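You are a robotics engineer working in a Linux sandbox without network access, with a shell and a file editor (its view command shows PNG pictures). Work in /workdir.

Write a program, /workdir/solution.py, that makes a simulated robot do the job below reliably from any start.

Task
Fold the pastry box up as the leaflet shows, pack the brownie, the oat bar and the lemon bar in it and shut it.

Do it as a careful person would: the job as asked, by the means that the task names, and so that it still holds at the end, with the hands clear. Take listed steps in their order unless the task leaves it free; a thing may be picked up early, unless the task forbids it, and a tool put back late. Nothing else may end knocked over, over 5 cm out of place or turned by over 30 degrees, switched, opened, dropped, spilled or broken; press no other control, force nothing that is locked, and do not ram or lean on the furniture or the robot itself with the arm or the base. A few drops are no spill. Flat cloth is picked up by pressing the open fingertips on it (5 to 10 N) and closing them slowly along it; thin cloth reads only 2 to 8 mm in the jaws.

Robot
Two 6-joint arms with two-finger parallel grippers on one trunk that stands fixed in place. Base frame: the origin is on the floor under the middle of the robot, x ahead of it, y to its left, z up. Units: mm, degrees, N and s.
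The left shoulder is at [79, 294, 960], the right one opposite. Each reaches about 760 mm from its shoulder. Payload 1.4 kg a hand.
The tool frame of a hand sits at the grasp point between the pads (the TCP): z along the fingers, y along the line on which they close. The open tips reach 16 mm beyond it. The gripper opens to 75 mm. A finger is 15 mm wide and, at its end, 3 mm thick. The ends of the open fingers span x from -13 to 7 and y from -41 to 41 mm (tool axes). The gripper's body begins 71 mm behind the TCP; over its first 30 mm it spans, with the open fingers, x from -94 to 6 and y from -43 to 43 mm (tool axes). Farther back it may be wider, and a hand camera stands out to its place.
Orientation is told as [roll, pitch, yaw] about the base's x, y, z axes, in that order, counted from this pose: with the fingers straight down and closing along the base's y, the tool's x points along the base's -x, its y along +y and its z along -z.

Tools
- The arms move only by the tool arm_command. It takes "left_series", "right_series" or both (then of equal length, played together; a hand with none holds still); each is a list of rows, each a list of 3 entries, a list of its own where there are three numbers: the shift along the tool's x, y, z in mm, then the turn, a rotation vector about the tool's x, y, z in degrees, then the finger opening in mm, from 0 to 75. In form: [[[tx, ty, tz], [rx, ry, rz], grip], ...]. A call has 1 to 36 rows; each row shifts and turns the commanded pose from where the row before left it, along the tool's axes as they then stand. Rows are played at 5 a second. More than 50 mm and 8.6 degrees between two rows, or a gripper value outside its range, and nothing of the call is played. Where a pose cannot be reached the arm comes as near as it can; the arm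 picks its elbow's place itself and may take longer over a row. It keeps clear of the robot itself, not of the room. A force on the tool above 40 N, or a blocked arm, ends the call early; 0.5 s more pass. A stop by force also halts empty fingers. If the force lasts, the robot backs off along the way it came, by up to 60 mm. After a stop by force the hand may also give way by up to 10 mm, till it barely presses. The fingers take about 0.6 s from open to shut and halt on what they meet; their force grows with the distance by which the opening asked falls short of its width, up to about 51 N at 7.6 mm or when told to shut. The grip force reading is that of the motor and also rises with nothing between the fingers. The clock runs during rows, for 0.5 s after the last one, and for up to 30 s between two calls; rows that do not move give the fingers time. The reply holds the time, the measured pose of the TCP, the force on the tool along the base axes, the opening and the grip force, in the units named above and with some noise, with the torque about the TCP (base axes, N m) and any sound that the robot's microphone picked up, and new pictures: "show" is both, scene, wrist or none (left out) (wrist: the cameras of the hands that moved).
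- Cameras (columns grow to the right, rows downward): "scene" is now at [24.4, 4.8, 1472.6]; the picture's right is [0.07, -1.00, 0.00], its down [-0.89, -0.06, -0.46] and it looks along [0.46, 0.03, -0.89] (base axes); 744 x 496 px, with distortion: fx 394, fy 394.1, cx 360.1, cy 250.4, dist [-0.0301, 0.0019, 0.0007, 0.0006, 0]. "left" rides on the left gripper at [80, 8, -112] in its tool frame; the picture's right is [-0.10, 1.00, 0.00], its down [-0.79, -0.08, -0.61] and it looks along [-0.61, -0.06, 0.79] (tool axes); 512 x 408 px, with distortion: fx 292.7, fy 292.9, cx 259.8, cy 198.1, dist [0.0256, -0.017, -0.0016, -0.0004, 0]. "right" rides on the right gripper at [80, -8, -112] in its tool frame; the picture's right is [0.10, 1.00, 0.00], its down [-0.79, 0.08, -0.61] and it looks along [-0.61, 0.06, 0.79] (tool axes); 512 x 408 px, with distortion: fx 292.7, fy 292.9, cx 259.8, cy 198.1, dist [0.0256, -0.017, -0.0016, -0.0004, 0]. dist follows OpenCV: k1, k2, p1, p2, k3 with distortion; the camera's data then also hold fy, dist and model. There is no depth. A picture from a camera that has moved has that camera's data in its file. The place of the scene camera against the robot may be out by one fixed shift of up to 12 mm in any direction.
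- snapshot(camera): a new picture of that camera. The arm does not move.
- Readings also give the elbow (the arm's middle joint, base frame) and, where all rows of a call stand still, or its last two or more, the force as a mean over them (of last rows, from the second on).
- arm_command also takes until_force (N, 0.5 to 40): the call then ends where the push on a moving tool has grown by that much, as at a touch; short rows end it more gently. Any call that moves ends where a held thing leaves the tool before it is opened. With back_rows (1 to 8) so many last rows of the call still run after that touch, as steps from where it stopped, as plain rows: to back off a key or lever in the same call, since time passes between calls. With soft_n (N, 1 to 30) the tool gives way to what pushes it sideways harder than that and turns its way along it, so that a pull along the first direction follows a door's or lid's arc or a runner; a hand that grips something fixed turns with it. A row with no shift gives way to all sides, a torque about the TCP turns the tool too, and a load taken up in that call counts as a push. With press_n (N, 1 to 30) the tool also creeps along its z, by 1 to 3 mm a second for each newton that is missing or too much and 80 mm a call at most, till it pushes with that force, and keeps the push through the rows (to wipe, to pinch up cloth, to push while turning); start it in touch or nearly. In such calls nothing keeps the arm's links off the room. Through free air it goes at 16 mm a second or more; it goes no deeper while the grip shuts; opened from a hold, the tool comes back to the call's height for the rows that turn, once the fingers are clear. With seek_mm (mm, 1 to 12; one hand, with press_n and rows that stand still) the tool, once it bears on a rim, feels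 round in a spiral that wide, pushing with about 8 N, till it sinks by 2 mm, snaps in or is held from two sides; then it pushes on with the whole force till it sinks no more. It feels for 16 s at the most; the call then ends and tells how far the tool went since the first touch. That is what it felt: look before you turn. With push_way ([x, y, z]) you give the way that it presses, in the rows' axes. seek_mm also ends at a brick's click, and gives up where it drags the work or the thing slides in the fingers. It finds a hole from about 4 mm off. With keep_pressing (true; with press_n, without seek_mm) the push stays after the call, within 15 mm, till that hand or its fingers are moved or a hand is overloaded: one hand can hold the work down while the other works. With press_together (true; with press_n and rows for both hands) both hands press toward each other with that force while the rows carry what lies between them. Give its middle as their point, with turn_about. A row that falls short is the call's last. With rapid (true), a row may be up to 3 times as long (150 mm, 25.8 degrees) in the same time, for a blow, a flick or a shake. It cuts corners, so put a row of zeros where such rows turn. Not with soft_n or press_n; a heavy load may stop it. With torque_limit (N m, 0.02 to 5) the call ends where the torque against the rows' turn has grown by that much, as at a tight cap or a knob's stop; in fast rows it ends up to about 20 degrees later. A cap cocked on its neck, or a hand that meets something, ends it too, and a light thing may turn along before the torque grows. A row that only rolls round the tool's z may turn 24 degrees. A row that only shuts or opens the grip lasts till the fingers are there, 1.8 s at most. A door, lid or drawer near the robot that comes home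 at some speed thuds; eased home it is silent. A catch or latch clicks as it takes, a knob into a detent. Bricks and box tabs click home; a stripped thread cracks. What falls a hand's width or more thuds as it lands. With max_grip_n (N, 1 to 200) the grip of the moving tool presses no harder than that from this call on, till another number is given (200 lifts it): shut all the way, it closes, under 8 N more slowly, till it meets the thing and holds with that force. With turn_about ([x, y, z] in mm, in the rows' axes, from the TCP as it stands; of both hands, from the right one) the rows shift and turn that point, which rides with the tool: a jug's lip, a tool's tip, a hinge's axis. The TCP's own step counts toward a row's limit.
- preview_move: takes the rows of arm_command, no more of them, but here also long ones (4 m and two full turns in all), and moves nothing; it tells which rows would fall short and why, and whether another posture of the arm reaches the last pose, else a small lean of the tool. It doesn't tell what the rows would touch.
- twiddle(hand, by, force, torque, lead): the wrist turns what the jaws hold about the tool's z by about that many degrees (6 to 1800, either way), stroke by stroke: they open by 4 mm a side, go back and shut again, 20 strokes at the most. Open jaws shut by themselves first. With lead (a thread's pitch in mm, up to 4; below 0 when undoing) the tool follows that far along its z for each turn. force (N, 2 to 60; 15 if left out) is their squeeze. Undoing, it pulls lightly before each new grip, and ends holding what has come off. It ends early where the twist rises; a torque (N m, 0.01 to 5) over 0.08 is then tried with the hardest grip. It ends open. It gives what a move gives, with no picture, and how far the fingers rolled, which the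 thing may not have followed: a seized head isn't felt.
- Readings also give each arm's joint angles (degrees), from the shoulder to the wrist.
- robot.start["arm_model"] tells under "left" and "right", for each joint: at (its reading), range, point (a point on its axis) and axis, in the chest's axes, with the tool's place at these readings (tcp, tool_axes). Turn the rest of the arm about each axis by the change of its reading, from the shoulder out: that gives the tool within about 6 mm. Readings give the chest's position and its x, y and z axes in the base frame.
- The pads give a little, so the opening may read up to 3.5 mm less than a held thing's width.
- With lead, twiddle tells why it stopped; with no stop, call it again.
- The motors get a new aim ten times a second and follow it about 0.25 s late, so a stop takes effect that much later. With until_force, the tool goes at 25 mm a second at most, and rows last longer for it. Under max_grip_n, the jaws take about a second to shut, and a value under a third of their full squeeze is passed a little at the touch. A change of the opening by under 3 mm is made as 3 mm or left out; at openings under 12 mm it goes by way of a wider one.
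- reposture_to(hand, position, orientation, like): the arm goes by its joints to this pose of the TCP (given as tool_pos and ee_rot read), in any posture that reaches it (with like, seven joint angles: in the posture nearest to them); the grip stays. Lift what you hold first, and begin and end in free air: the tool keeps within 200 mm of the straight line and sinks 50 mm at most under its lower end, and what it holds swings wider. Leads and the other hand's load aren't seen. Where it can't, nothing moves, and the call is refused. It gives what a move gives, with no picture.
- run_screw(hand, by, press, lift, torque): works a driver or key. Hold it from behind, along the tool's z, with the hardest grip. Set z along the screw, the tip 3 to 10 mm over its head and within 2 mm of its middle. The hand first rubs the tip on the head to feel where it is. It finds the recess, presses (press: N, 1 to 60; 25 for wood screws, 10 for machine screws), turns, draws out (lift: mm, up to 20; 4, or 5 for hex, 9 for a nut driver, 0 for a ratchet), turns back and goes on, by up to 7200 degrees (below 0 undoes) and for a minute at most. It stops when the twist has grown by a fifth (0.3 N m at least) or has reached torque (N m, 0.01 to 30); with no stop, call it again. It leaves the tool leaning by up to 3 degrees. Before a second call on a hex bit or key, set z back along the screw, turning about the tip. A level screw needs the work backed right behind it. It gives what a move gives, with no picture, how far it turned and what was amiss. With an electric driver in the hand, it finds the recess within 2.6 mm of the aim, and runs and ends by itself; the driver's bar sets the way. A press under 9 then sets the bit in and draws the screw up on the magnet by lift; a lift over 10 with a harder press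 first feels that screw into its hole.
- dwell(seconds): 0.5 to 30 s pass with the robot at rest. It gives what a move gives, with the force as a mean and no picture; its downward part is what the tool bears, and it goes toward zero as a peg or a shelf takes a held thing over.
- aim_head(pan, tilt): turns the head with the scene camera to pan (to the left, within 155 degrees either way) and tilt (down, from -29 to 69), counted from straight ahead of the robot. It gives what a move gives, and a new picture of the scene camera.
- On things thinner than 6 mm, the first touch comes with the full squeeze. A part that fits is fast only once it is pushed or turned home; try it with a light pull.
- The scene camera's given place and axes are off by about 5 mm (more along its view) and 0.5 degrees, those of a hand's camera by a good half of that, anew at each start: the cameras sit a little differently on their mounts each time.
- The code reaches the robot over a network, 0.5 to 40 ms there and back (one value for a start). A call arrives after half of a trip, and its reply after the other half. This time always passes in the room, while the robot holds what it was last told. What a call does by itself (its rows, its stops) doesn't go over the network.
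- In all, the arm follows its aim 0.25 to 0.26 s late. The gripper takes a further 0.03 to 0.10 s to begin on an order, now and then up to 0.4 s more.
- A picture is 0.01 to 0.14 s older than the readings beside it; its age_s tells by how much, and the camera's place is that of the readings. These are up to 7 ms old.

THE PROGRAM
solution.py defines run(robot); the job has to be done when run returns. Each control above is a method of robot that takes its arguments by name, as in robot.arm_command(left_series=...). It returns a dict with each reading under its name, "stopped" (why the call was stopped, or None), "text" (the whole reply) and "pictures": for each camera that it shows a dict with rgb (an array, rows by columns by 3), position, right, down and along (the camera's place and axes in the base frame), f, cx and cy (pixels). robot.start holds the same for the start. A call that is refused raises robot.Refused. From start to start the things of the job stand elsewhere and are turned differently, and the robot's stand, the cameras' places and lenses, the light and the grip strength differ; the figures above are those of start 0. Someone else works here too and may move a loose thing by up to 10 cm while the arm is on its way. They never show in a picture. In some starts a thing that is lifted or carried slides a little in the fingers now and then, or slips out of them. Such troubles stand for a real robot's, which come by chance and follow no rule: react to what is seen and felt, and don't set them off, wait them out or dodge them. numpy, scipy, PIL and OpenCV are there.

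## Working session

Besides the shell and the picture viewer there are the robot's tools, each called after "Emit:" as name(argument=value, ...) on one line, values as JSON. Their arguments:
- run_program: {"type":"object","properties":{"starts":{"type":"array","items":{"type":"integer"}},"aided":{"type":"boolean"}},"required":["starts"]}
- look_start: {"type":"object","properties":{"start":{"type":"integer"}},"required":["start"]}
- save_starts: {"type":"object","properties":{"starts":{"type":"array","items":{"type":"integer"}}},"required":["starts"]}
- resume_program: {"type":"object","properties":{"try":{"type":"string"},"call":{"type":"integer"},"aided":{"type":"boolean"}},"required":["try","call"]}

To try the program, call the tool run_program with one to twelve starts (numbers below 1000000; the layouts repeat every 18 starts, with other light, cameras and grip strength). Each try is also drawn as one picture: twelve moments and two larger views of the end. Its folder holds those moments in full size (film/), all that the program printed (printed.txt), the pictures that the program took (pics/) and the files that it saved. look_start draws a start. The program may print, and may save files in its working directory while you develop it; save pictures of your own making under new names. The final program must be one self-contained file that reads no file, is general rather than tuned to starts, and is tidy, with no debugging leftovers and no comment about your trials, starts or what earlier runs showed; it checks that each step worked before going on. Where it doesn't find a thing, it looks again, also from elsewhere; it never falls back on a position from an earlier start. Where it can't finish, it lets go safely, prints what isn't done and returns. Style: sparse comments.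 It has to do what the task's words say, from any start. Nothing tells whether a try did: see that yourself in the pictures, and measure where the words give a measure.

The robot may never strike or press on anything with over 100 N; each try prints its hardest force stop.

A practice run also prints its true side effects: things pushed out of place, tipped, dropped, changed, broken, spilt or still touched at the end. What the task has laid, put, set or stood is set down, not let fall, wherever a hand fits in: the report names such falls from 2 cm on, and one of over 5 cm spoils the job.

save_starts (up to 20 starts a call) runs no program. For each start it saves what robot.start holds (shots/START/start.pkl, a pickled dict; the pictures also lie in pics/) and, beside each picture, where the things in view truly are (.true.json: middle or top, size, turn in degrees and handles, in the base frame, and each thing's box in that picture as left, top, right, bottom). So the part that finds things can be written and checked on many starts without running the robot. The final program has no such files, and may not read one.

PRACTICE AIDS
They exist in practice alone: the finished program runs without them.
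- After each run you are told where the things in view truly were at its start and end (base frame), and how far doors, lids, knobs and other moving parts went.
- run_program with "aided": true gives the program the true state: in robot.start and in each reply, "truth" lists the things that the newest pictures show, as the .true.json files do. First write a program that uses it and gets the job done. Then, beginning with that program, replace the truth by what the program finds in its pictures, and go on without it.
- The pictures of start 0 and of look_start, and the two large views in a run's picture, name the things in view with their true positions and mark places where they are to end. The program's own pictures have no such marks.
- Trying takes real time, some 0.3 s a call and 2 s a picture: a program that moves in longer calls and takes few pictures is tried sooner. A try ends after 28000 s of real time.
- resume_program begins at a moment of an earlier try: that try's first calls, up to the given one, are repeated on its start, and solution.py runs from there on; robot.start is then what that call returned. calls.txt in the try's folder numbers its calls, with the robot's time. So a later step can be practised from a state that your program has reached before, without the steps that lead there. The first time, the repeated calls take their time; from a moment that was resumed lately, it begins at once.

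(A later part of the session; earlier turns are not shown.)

```bash
cd /workdir && ls && cat solution.py && wc -l src/*.py w.py dev.py phys.py dry.py
```

```text
__pycache__
ana1.py
ana2.py
ana3.py
ba.pkl
ba.py
blank.py
build.py
cam.py
ck
core.py
dev.py
dry.py
fitarm.py
handview.py
kin.py
kin2.py
lib0.py
mont.py
ops.py
ortho_all.py
phys.py
pics
runs
shots
solution.py
src
start0
t.py
v
w.py
import sys; sys.path.insert(0,'/workdir')
from w import *
def run(robot):
    J=loadJ('closed2',robot); c=CR['inner wall'].put(0,1); side='right'; N=('front wall','wall top','inner wall')
    J.box=J.box@frame((0,-1.5,0))
    def rep(t): print(t,J.ang(side,*N,'left side'),'o',J.opening(side),'g',J.squeeze_force(side),J.force('left'),apply(J.where('left'),toe))
    G=lambda x,p,z=16: tip_at((x,-92.5,z),attitude(0,p))
    J.go(side,[G(-50*k/20,42*k/20) for k in range(21)],16); J.go(side,[G(-50,42)]*4,6); rep('moved')
    J.go('left',[J.held,shifted(J.held,3*Z)]); J.busy={'right'}; J.safe=110; J.park('left')
    J.go(side,[shifted(G(-50,42),vec(-0.2,1,0)*d) for d in range(0,141,7)]); J.rig.set_grip(side,11.5); b=J.box@frame((-28,140,0)); J.box=b
    J.see(); print(apply(J.where(side),TIP),rotvec(J.where(side)[:3,:3]@G(0,42)[:3,:3].T)); saveJ('closed3',J)
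    S=J.spheres(side,inv(J.box)@J.rig.aim[side],12); best=[]
    for x in (60,75):
        for pitch in (0,8,16,24):
            for yaw in range(-150,60,15):
                T=tip_at((x,-91.8,61),attitude(yaw,pitch),toe); m=margin('left',J.box@T,0)
                if m>3: best.append((min(gap(J.spheres('left',T,0),S),36)-pitch/5,x,pitch,yaw,T))
    best.sort(key=lambda b:-b[0]); print(best[0][:4]); T=best[0][4]
    J.fly('left',shifted(T,6*Z),0); rep('over'); e=(J.where('left')-shifted(T,6*Z))[:3,3]; T=shifted(T,-e*(1,1,0))
    last=0
    for F in (4,10,17,24,30):
        try: J.go('left',[T]*10,force=[-f*Z for f in np.linspace(last,F,10)],point=toe); last=F
        except Failed as e: print(e); break
        rep(F)
    J.rig.robot.dwell(seconds=6); rep('dwell')
    J.rig.play({side:[J.rig.aim[side]]*6},{side:6}); rep('tight')
    J.go('left',[T,T,shifted(T,10*Z)]); rep('off'); J.park('left'); J.rig.set_grip(side,30); rep('open')
  236 src/a_geom.py
  174 src/b_blank.py
  248 src/c_rig.py
  287 w.py
  143 dev.py
   57 phys.py
   27 dry.py
 1172 total
```

```bash
cd /workdir && cat w.py
```

```text
from dev import *
from phys import tbox,now
import re
GIVE=vec(0.3,0.19,0.24,3.0,3.3,4.0)
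def leaning(side,T,force,point=TIP):
    q=joints_for(side,T)
    if q is None: return T
    p=apply(T,point)
    lever=np.array([apply(skeleton(side,q+d)[0],point)-p for d in np.eye(6)*0.01])/math.radians(0.01)/1000
    return skeleton(side,q+GIVE*(lever@force))[0]
def chest_gap(S):
    d=np.c_[np.maximum(S[:,0]-169,0),np.maximum(abs(S[:,1])-380,0),np.maximum(np.maximum(800-S[:,2],S[:,2]-860),0)]
    return float((np.linalg.norm(d,axis=1)-S[:,3]).min())
BASE={k:np.eye(4) for k in SIDE}
JOINT_LO[2]=30
def room(side,T): return slack(side,BASE[side]@T)
def margin(side,T,w=60):
    T=BASE[side]@T; s=slack(side,T)
    if s<0: return s-50
    return min(3*(s-2),chest_gap(arm_spheres(side,T,w)[:-2]))
def eased(side,T):
    p=apply(T,TIP); a=np.cross(unit((p-(60,300*SIDE[side],0))*(1,1,0)),Z)
    for t in range(0,45,2):
        U=about(p,a,t)@T
        if room(side,U)>3: return U
    return T
def play(self,paths,grips=None,**options):
    count=max(len(p) for p in paths.values()); rows={}
    for side,path in paths.items():
        hand=self.hands[side]; grip=(grips or {}).get(side,hand.grip); grip=list(grip) if np.ndim(grip) else [grip]
        rows[side]=[(T,hand.as_read(T),float(np.clip(grip[min(i,len(grip)-1)],0,75))) for i,T in enumerate(path+path[-1:]*(count-len(path)))]
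    worst=999
    for i in list(range(0,count,3))+[count-1]:
        S=[arm_spheres(s,rows[s][i][0] if s in paths else self.aim[s],self.hands[s].grip) for s in SIDE]
        if S[0] is not None and S[1] is not None: worst=min(worst,gap(*S))
    if worst<15: print('   GAP',round(worst))
    if worst<-3: raise Failed('arms collide')
    done=0
    while done<count:
        series={s+'_series':[] for s in paths}; source=[]; last={s:self.hands[s].command for s in paths}
        for i in range(done,count):
            parts=max(steps_between(last[s],rows[s][i][1],49,8.5) for s in paths)
            if len(source)+parts>36 and source: break
            for s in paths:
                d=blend(np.eye(4),inv(last[s])@rows[s][i][1],1); steps=[blend(np.eye(4),d,k/parts) for k in range(parts+1)]
                for a,b in zip(steps,steps[1:]):
                    e=inv(a)@b; series[s+'_series'].append([e[:3,3].tolist(),rotvec(e[:3,:3]).tolist(),rows[s][i][2]])
                last[s]=rows[s][i][1]
            source+=[i]*parts
        self.reading=self.robot.arm_command(**series,**options); why=self.reading['stopped']; i=source[-1]
        if why:
            m=re.search(r'row (\d+)',why); i=source[min(int(m.group(1)),len(source))-1] if m else i
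        for s in paths:
            self.aim[s],self.hands[s].command,self.hands[s].grip=rows[s][i]
            if why: self.hands[s].command,self.aim[s]=read_pose(self.reading,s),self.pose(s)
        for s in SIDE:
            if why and s not in paths:
                h=self.hands[s]; h.command=read_pose(self.reading,s); paths=dict(paths,**{s:[]}); rows[s]=[(self.aim[s],h.as_read(self.aim[s]),h.grip)]*(count+2)
        if why and 'left the tool' not in why:
            if 'until_force' in options: return False
            raise Failed(why)
        done=min(i+1,count-1) if why else i+1
    return True
Rig.play=play
def resync(rig,side):
    h=rig.hands[side]; d=inv(h.command)@read_pose(rig.reading,side)
    if np.linalg.norm(d[:3,3])>4 or np.linalg.norm(rotvec(d[:3,:3]))>1.5:
        print('   RESYNC',side,d[:3,3],rotvec(d[:3,:3]))
        rig.reading=rig.robot.reposture_to(hand=side,position=h.command[:3,3].tolist(),orientation=Rotation.from_matrix(h.command[:3,:3]@DOWN).as_euler('xyz',degrees=True).tolist(),like=rig.reading[side+'_joint angles'])
def park_at(side): return tip_at((260,300*SIDE[side],980),attitude(0))
class Crease:
    def __init__(s,name,h,u,reach,span):
        s.name,s.h0,s.u,s.reach,s.span=name,vec(*h,1.5),vec(*u,0),reach,span; s.a=np.cross(s.u,Z); s.put(0,1)
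    def put(s,along,flip):
        s.h=s.h0+along*s.a; s.flip=flip; s.R=attitude(math.degrees(math.atan2(s.u[1],s.u[0]))+90*flip); s.out=np.sign(s.R[:,1]@s.u); return s
    def at(s,angle,r,n=0): return s.h+rot(s.a,angle)@(r*s.u+n*Z)
    def jaws(s,inner,lean,w,skew=0):
        S=rot(s.a,lean); return tip_at(inner+S@s.u*w/2,S@s.R@rot(Y,skew))
    def inner(s,w): return TIP-s.out*Y*(w/2+1.5)
CR={c.name:c for c in [Crease('right side',(91.3,0),(1,0),55.3,60),Crease('left side',(-91.3,0),(-1,0),55.3,60),
    Crease('inner wall',(0,-158.5),(0,-1),53.5,20),Crease('right lid wing',(86.8,260),(1,0),47.4,35),Crease('left lid wing',(-86.8,260),(-1,0),47.4,35),
    Crease('lid flap',(0,334),(0,1),47.6,50)]}
class Job:
    log=False
    def __init__(s,rig):
        s.rig=rig; s.safe=95; s.busy=set()
        for k in SIDE: BASE[k]=inv(rig.hands[k].base)
    def see(s,tag=''):
        s.box=tbox(s.rig,tag); return s.box
    def ang(s,side,*names):
        s.rig.look(side); r=s.rig.robot
        if any(n not in r.fresh for n in names): s.rig.look('scene')
        v=[round(r.truth[n]['now'],1) for n in names]; return v[0] if len(v)==1 else v
    def opening(s,side): return s.rig.reading[side+'_opening']
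    def squeeze_force(s,side): return s.rig.reading[side+'_gripper_force']
    def force(s,side): return s.box[:3,:3].T@s.rig.reading[side+'_ft_force']
    def where(s,side): return inv(s.box)@s.rig.pose(side)
    def world(s,side,T,force=None,point=TIP):
        return s.box@T if force is None else leaning(side,s.box@T,s.box[:3,:3]@force,point)
    def go(s,side,poses,grip=None,force=None,point=TIP,**o):
        forces=force if np.ndim(force)==2 else [force]*len(poses)
        try: return s.rig.play({side:[s.world(side,T,f,point) for T,f in zip(poses,forces)]},None if grip is None else {side:grip},**o)
        finally:
            if s.log and OTHER[side] in s.busy: print('     H',s.rig.robot.n,s.force(OTHER[side]),apply(s.where(OTHER[side]),toe),'A',s.force(side),(s.where(side)-poses[-1])[:3,3])
    def rise(s,side,back=0):
        rig=s.rig
        if back: rig.play({side:[eased(side,T) for T in rig.line(side,rig.aim[side]@frame((0,0,-back)),step=15)]})
        up=TABLE+s.safe-apply(rig.aim[side],TIP)[2]
        if up>0: rig.play({side:[eased(side,T) for T in rig.line(side,shifted(rig.aim[side],up*Z),step=20)]})
    def fly(s,side,T,grip=None):
        o=OTHER[side]
        if o not in s.busy and np.linalg.norm((s.rig.aim[o]-park_at(o))[:3,3])>20: s.park(o)
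        rig=s.rig; T=s.box@T; up=max(TABLE+s.safe-apply(T,TIP)[2],0); s.rise(side)
        over=eased(side,shifted(T,up*Z)); rig.play({side:[eased(side,U) for U in rig.swing(side,over,TABLE+s.safe)]+[over]*2},None if grip is None else {side:grip}); resync(rig,side)
        rig.play({side:[eased(side,shifted(T,z*Z)) for z in list(np.arange(up,20,-15))[1:]+[z for z in (20,12,7,3) if z<up]]+[T]})
    def park(s,side):
        s.rise(side); s.rig.play({side:s.rig.swing(side,park_at(side),TABLE+s.safe)}); resync(s.rig,side)
    def choose(s,c,fold):
        best=[]
        for side in SIDE:
            for flip in (1,-1):
                for along in np.linspace(-c.span,c.span,5):
                    c.put(along,flip); w=c.reach+8
                    m0=min(margin(side,s.box@c.jaws(c.at(0,0),0,x),x) for x in (3,w))
                    if m0<0: continue
                    if fold:
                        for g in (0,-12,12,-24,24,-36,36):
                            m=min([m0]+[margin(side,s.box@c.jaws(c.at(90+l,15),l,3,g),3) for l in (0,30,62)])
                            best.append((min(m,25)-abs(along)/20-abs(g)/4,side,along,flip,g,m))
                    else:
                        lean=max([0]+[l for l in (23,31,39,47,55,59) if min(margin(side,s.box@c.jaws(c.at(0,0),k,w-8)) for k in (l/2,l))>8])
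                        best.append((min(m0,25)-abs(along)/20+lean,side,along,flip,lean,m0))
        _,side,along,flip,g,m=max(best); c.put(along,flip); print('  choose',c.name,side,along,flip,g,round(m))
        if m<0: raise Failed('no way')
        return side,g
    def angle(s,side,c):
        return round(sum(s.ang(side,'inner wall','wall top')),1) if c.name=='inner wall' else s.ang(side,c.name)
    def pinch(s,side,c,A0,top,G=14,P=22,at=1.0,rate=0.25,hold=4):
        w=c.reach*cosd(A0)-at
        def pose(th,w=w): return c.jaws(c.at(th,at,1.5),th-math.degrees(2.7/w),w)
        s.fly(side,shifted(pose(0,w+7),3*Z),w+7)
        print('  pinch',c.name,'err',(s.where(side)-shifted(pose(0,w+7),3*Z))[:3,3],end=' ')
        s.go(side,[shifted(pose(0,w+7),1.5*Z)]+[pose(0,w+7)]*7,force=[-P*Z*min(1,k/5) for k in range(8)])
        s.go(side,[pose(0,w+4)]+[pose(0)]*5,w-7,force=-P*Z,max_grip_n=G); th=0
        print('from %.1f w %.1f o %.1f g %.0f F'%(A0,w,s.opening(side),s.squeeze_force(side)),s.force(side),end=' ')
        while th<top and s.squeeze_force(side)>2.5:
            nx=min(top,th+(7 if th==0 else 4)); fs=np.arange(th,nx+0.01,1 if th==0 else rate)[1:]
            s.rig.play({side:[s.world(side,pose(f),-P*Z,TIP+(c.inner(w)-TIP)*min(1,f/3)) for f in fs]}); th=nx
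            if th%8==7 or s.squeeze_force(side)<2.5: print('%d:%.1f/%.0f'%(th,s.opening(side),s.squeeze_force(side)),end=' ')
        if s.squeeze_force(side)>2.5:
            s.rig.robot.dwell(seconds=hold); print('top',s.angle(side,c),s.force(side),end=' ')
            back=np.arange(th,th*0.45,-3); s.go(side,[pose(f) for f in back],force=-P*Z,point=c.inner(w)); th=back[-1]
        s.go(side,[pose(th),shifted(pose(th),3*Z)]); s.rig.set_grip(side,w+10); s.rise(side,35)
        A=s.angle(side,c); print('set',A); return A
    def lift(s,c,want=27,A=0):
        for k in range(6):
            s.see(); side,lean=s.choose(c,False)
            A=s.pinch(side,c,A,min(lean,67-round(A)),rate=0.25 if A<10 else 0.5)
            if A>=want: return A
        raise Failed('lift')
    def squeeze(s,side,c,A0,P=12):
        w=min(71,c.reach*cosd(A0)+9); base=c.at(0,-1.5,1.5)
        s.fly(side,shifted(c.jaws(base,0,w),3*Z),w+3)
        s.go(side,[c.jaws(base,0,w)]*4,force=[-P*Z*k/3 for k in range(4)],point=c.inner(w))
        ws=list(np.linspace(w,3,int(w/3.2)))
        s.rig.play({side:[s.world(side,c.jaws(base,0,x),-P*Z,c.inner(x)) for x in ws+[3,3]]},{side:ws},max_grip_n=30)
        print('  squeeze',c.name,s.ang(side,c.name),'o',s.opening(side),end=' ')
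    def fold(s,c,A0,top=152,hold=8,rho=15):
        s.see(); side,g=s.choose(c,True); s.squeeze(side,c,A0)
        s.go(side,[c.jaws(c.at(90,r,3),0,6) for r in (3,8,rho)]+[c.jaws(c.at(90,rho,3),0,6,g*k/6) for k in range(7)],6)
        face=lambda th: c.jaws(c.at(th,rho,1.5),th-90,3,g)
        s.go(side,[face(90)]*4,0,max_grip_n=200)
        ths=np.linspace(90,top,16); s.go(side,[face(t) for t in ths],force=[-Z*(1+(t-90)/20) for t in ths]); s.rig.robot.dwell(seconds=hold)
        print('top',s.ang(side,c.name),'hand',math.degrees(math.acos(-s.where(side)[2,2])).__round__(1),end=' ')
        s.go(side,[face(t) for t in np.linspace(top,88,12)]); s.rig.set_grip(side,30); s.rise(side)
        A=s.ang(side,c.name); print('set',A); return A
    def spot(s,side,p,pitch=0,dyaw=0):
        P=apply(s.box,vec(p[0],p[1],3)); return inv(s.box)@tip_at(P,attitude(heading(side,P)+dyaw,pitch),toe if pitch else TIP)
    def slide(s,target,spots,N=8):
        T={side:s.spot(side,p) for side,p in spots.items()}
        for side in T:
            s.fly(side,shifted(T[side],3*Z),0); s.busy.add(side); s.go(side,[T[side]]*4,force=[-N*Z*k/3 for k in range(4)])
        n=max(4,int(max(np.linalg.norm(((target-s.box)@T[k])[:3,3]) for k in T)/3)); paths={}
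        for side in T:
            way=unit(((target-s.box)@T[side])[:3,3]); home=s.box@T[side]
            paths[side]=[leaning(side,frame((blend(s.box,target,k/n)@T[side])[:3,3],home[:3,:3]),-N*Z+0.5*N*way) for k in range(n+1)]
            paths[side]+=[frame((target@T[side])[:3,3]+z*Z,home[:3,:3]) for z in (0,5)]
        s.rig.play(paths)
        s.busy.clear()
        for side in T: s.park(side)

    # ---- two hands
    def holder(s,side,others,spots):
        best=None
        for p in spots:
            for pitch,dy in ((0,0),(0,50),(0,-50),(15,0),(30,0),(42,0)):
                T=s.spot(side,p,pitch,dy); W=s.box@T; m=margin(side,W,0)
                if m<5: continue
                S=arm_spheres(side,BASE[side]@W,0); S[:,:3]=apply(inv(BASE[side]),S[:,:3])
                g=min(gap(S,o) for o in others); wall=gap(hand_spheres(T,0),s.walls)
                score=min(g-35,m,3*wall,20)-np.hypot(*p)/25-pitch/20
                if best is None or score>best[0]: best=score,T,(p,pitch,dy,round(g),round(m),round(wall))
        return best
    def press(s,side,T,N=20):
        s.fly(side,shifted(T,3*Z),0); s.go(side,[T]*7,force=[-N*Z*min(1,k/5) for k in range(7)],point=toe); s.held=T; s.busy.add(side)
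        print('  press',side,s.force(side),end=' ')
    def unpress(s,side):
        s.go(side,[s.held,shifted(s.held,3*Z)]); s.busy.discard(side); s.park(side)
    def spheres(s,side,T,w):
        S=arm_spheres(side,BASE[side]@s.box@T,w); S[:,:3]=apply(inv(BASE[side]),S[:,:3]); return S
    def pair(s,variants,spots):
        found=[]
        for key,side,path,ws,cost in variants:
            pick=np.linspace(0,len(path)-1,5).astype(int)
            m=min(margin(side,s.box@path[i],ws[i]) for i in pick)
            if m>3: found.append((min(m,20)-cost,key,side,[s.spheres(side,path[i],ws[i]) for i in pick[::2]]))
        found.sort(key=lambda f:-f[0]); best=None
        for side in SIDE:
            for score,key,_,S in [f for f in found if f[2]==side][:4]:
                h=s.holder(OTHER[side],S,spots)
                if h and (best is None or score+2*h[0]>best[0]): best=score+2*h[0],key,side,h
        print('  pair',best[1],best[2],round(best[0]),best[3][2]); return best[1],best[2],best[3][1]
    def ear_pose(s,sx,sy,flip,sig,al,r=34,depth=14,pitch=0):
        u=vec(sx*cosd(sig),0,sind(sig)); n=vec(-sx*sind(sig),0,cosd(sig)); d=sy*Y*cosd(al)+n*sind(al)
        x=flip*d; R=np.array([x,np.cross(-u,x),-u]).T@rot(Y,pitch)
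        return tip_at(vec(sx*91.3,sy*93.5,1.5)+u*(53.3-depth)+d*r,R)
    def ear(s,sx,sy,top=142,lean=83):
        lr='right' if sx>0 else 'left'; name=lr+(' back ear' if sy>0 else ' front ear'); s.see()
        sig,a0=now(s.rig,lr+' side'),now(s.rig,name)
        als=np.linspace(a0,top,int((top-a0)/6)+2)
        def path(flip,pitch): return [s.ear_pose(sx,sy,flip,np.interp(a,(a0,a0+20),(sig,min(sig,lean))),a,pitch=pitch) for a in als]
        variants=[((flip,pitch),side,path(flip,pitch),[3]*len(als),abs(pitch)/4) for side in SIDE for flip in (1,-1) for pitch in (0,15,-15)]
        spots=[(x,y) for x in (-50,0,50) for y in (-125,-70,-20,30,80,125,180,240)]
        key,side,H=s.pair(variants,spots); s.press(OTHER[side],H); P=path(*key)
        s.fly(side,P[0],30); s.go(side,[P[0]]*4,0,max_grip_n=200); print(name,s.ang(side,name,lr+' side'),'o',s.opening(side),end=' ')
        n=len(P)*6//10
        s.go(side,P[:n]); print(s.ang(side,name,lr+' side'),round(als[n-1]),'err',(s.where(side)-P[n-1])[:3,3],end=' ')
        s.go(side,P[n:]); s.rig.robot.dwell(seconds=8); print('top',s.ang(side,name,lr+' side'),'err',(s.where(side)-P[-1])[:3,3],'o',s.opening(side),s.force(side),end=' ')
        s.go(side,[p for p,a in zip(P,als) if a>80][::-1]); s.rig.set_grip(side,24); s.rise(side); print('set',s.ang(side,name,lr+' side'))
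        s.park(side); s.unpress(OTHER[side])
    def chain(s,c,th,phi,r,n=0):
        d=lambda t: rot(c.a,t)@c.u
        return vec(c.h[0],-96.7,1.5)+55.3*d(th)+6.5*d((th+phi)/2)+r*d(phi)+n*d(phi+90)
    def front_paths(s,c,tilt=-25,rho=(26,34,42)):
        lift=[c.jaws(s.chain(c,t,90,35,1.5),0,3) for t in np.arange(0,90.1,4.5)]
        key=np.array([(-190,78,0,45),(-100,88,0,45),(-80,86,-12,58),(-66,78,-25,58),(-60,66,-25,48),(-59,56,-20,42.5),(-59,42,-8,40),(-59,25,0,39.5),(-59,9,0,39.5)],float)
        rows=np.vstack([np.linspace(a,b,n,endpoint=False) for a,b,n in zip(key,key[1:],(11,5,5,4,4,5,5,4))]+[key[-1:]])
        return lift,[c.jaws(vec(c.h[0],y,z),l,w) for y,z,l,w in rows],list(rows[:,3])
    def front(s):
        c=CR['inner wall']; s.see(); variants=[]; N=('front wall','wall top','inner wall')
        for flip in (1,-1):
            for along in (0,):
                lift,sweep,ws=s.front_paths(c.put(along,flip))
                path=[c.jaws(c.at(0,0),0,50),lift[-1],sweep[0],sweep[25],sweep[-1]]
                variants+=[((along,flip),side,path,[50,3,60,50,10],abs(along)/10) for side in SIDE]
        key,side,H=s.pair(variants,[(x,y) for x in (-45,0,45) for y in (20,40,60)]); c.put(*key); s.press(OTHER[side],H)
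        lift,sweep,ws=s.front_paths(c)
        s.squeeze(side,c,now(s.rig,'inner wall')); s.go(side,[c.jaws(c.at(0,-1.5,1.5),0,3)]*4,0,max_grip_n=200); print(s.ang(side,*N),s.opening(side))
        s.go(side,[c.jaws(c.at(90,r,3),0,6) for r in (3,8,15,25,35)],6); s.go(side,[lift[0]]*4,0,max_grip_n=200)
        push=lambda ths,F=4: np.array([F*(Y*sind(t)+Z*cosd(t))*min(1,t/20) for t in ths])
        s.go(side,lift,force=push(np.arange(0,90.1,4.5),2.5)); print('90:',s.ang(side,*N),'err',(s.where(side)-lift[-1])[:3,3])
        deep=lambda th,lean,r=1.5: c.jaws(s.chain(c,th,th,-6.5)+rot(c.a,lean)@(r*Z+1.5*Y),lean,3)
        s.go(side,[deep(90,0,r) for r in (41,41,41,30,20,10,4,1.5,1.5)],7,force=2*Y); s.go(side,[deep(90,0)]*4,0,force=2*Y)
        print('deep',s.ang(side,*N),'err',(s.where(side)-deep(90,0))[:3,3],s.opening(side))
        down=[deep(t,(90-t)/5) for t in np.arange(90,4,-5)]
        s.go(side,down[:9],force=-2*Y); print('half',s.ang(side,*N),s.opening(side))
        s.go(side,down[9:],force=-4*Z); s.rig.robot.dwell(seconds=5); print('down',s.ang(side,*N),'err',(s.where(side)-down[-1])[:3,3],s.opening(side))
        up=[deep(t,17) for t in np.arange(5,91,5)]
        s.go(side,up,force=push(np.arange(5,91,5),2.5)); s.rig.robot.dwell(seconds=4); print('up',s.ang(side,*N),'err',(s.where(side)-up[-1])[:3,3],s.opening(side))
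        s.go(side,[deep(t,(t-50)*0.4) for t in np.arange(90,49,-5)]); s.rig.set_grip(side,50); s.safe=140; s.rise(side); print('set',s.ang(side,*N)); saveJ('fw2',s); print(side,key)
        s.sweep(side,c)
    def sweep(s,side,c):
        N=('front wall','wall top','inner wall'); lift,sweep,ws=s.front_paths(c); s.safe=140
        s.fly(side,sweep[0],ws[0]); last=0
        fs=np.array([-Z*np.interp(i,(21,30,38,43),(0,6,8,3)) for i in range(len(sweep))])
        for n in (17,22,26,30,35,40,len(sweep)):
            s.go(side,sweep[last:n],ws[last:n],force=fs[last:n]); last=n
            print('  ',n,s.ang(side,*N),'err',(s.where(side)-sweep[n-1])[:3,3],'o',s.opening(side),round(ws[n-1],1),'g',s.squeeze_force(side),s.force(side))
        for w0,w1 in ((39.5,28),(28,18),(18,10),(10,3)):
            w=np.linspace(w0,w1,5); P=[c.jaws(vec(c.h[0],-98.4+max(x,9.5),9),0,max(x,9.5)) for x in w]; s.go(side,P,list(w))
            print('  ',w1,s.ang(side,*N),'err',(s.where(side)-P[-1])[:3,3],'o',s.opening(side),'g',s.squeeze_force(side),s.force(side))
        saveJ('closed2',s)
        s.rig.set_grip(side,24); print('  open',s.ang(side,*N)); s.safe=95; s.park(side); s.unpress(OTHER[side])
    walls=np.array([(x,y,z,2) for x in (-92,92) for y in range(-150,151,15) for z in (25,55)]+[(x,-205,32,2) for x in range(-85,86,17)]+[(x,y,55,2) for x in (-75,-60,-45,-33,33,45,60,75) for y in (-94,94)],float)
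def saveJ(name,J): save(name,J.rig,J.box,{k:v for k,v in J.__dict__.items() if k in ('busy','held','safe')})
def loadJ(name,robot):
    rig,box,*d=load(name,robot); J=Job(rig); J.box=box; J.__dict__.update(*d); return J
```

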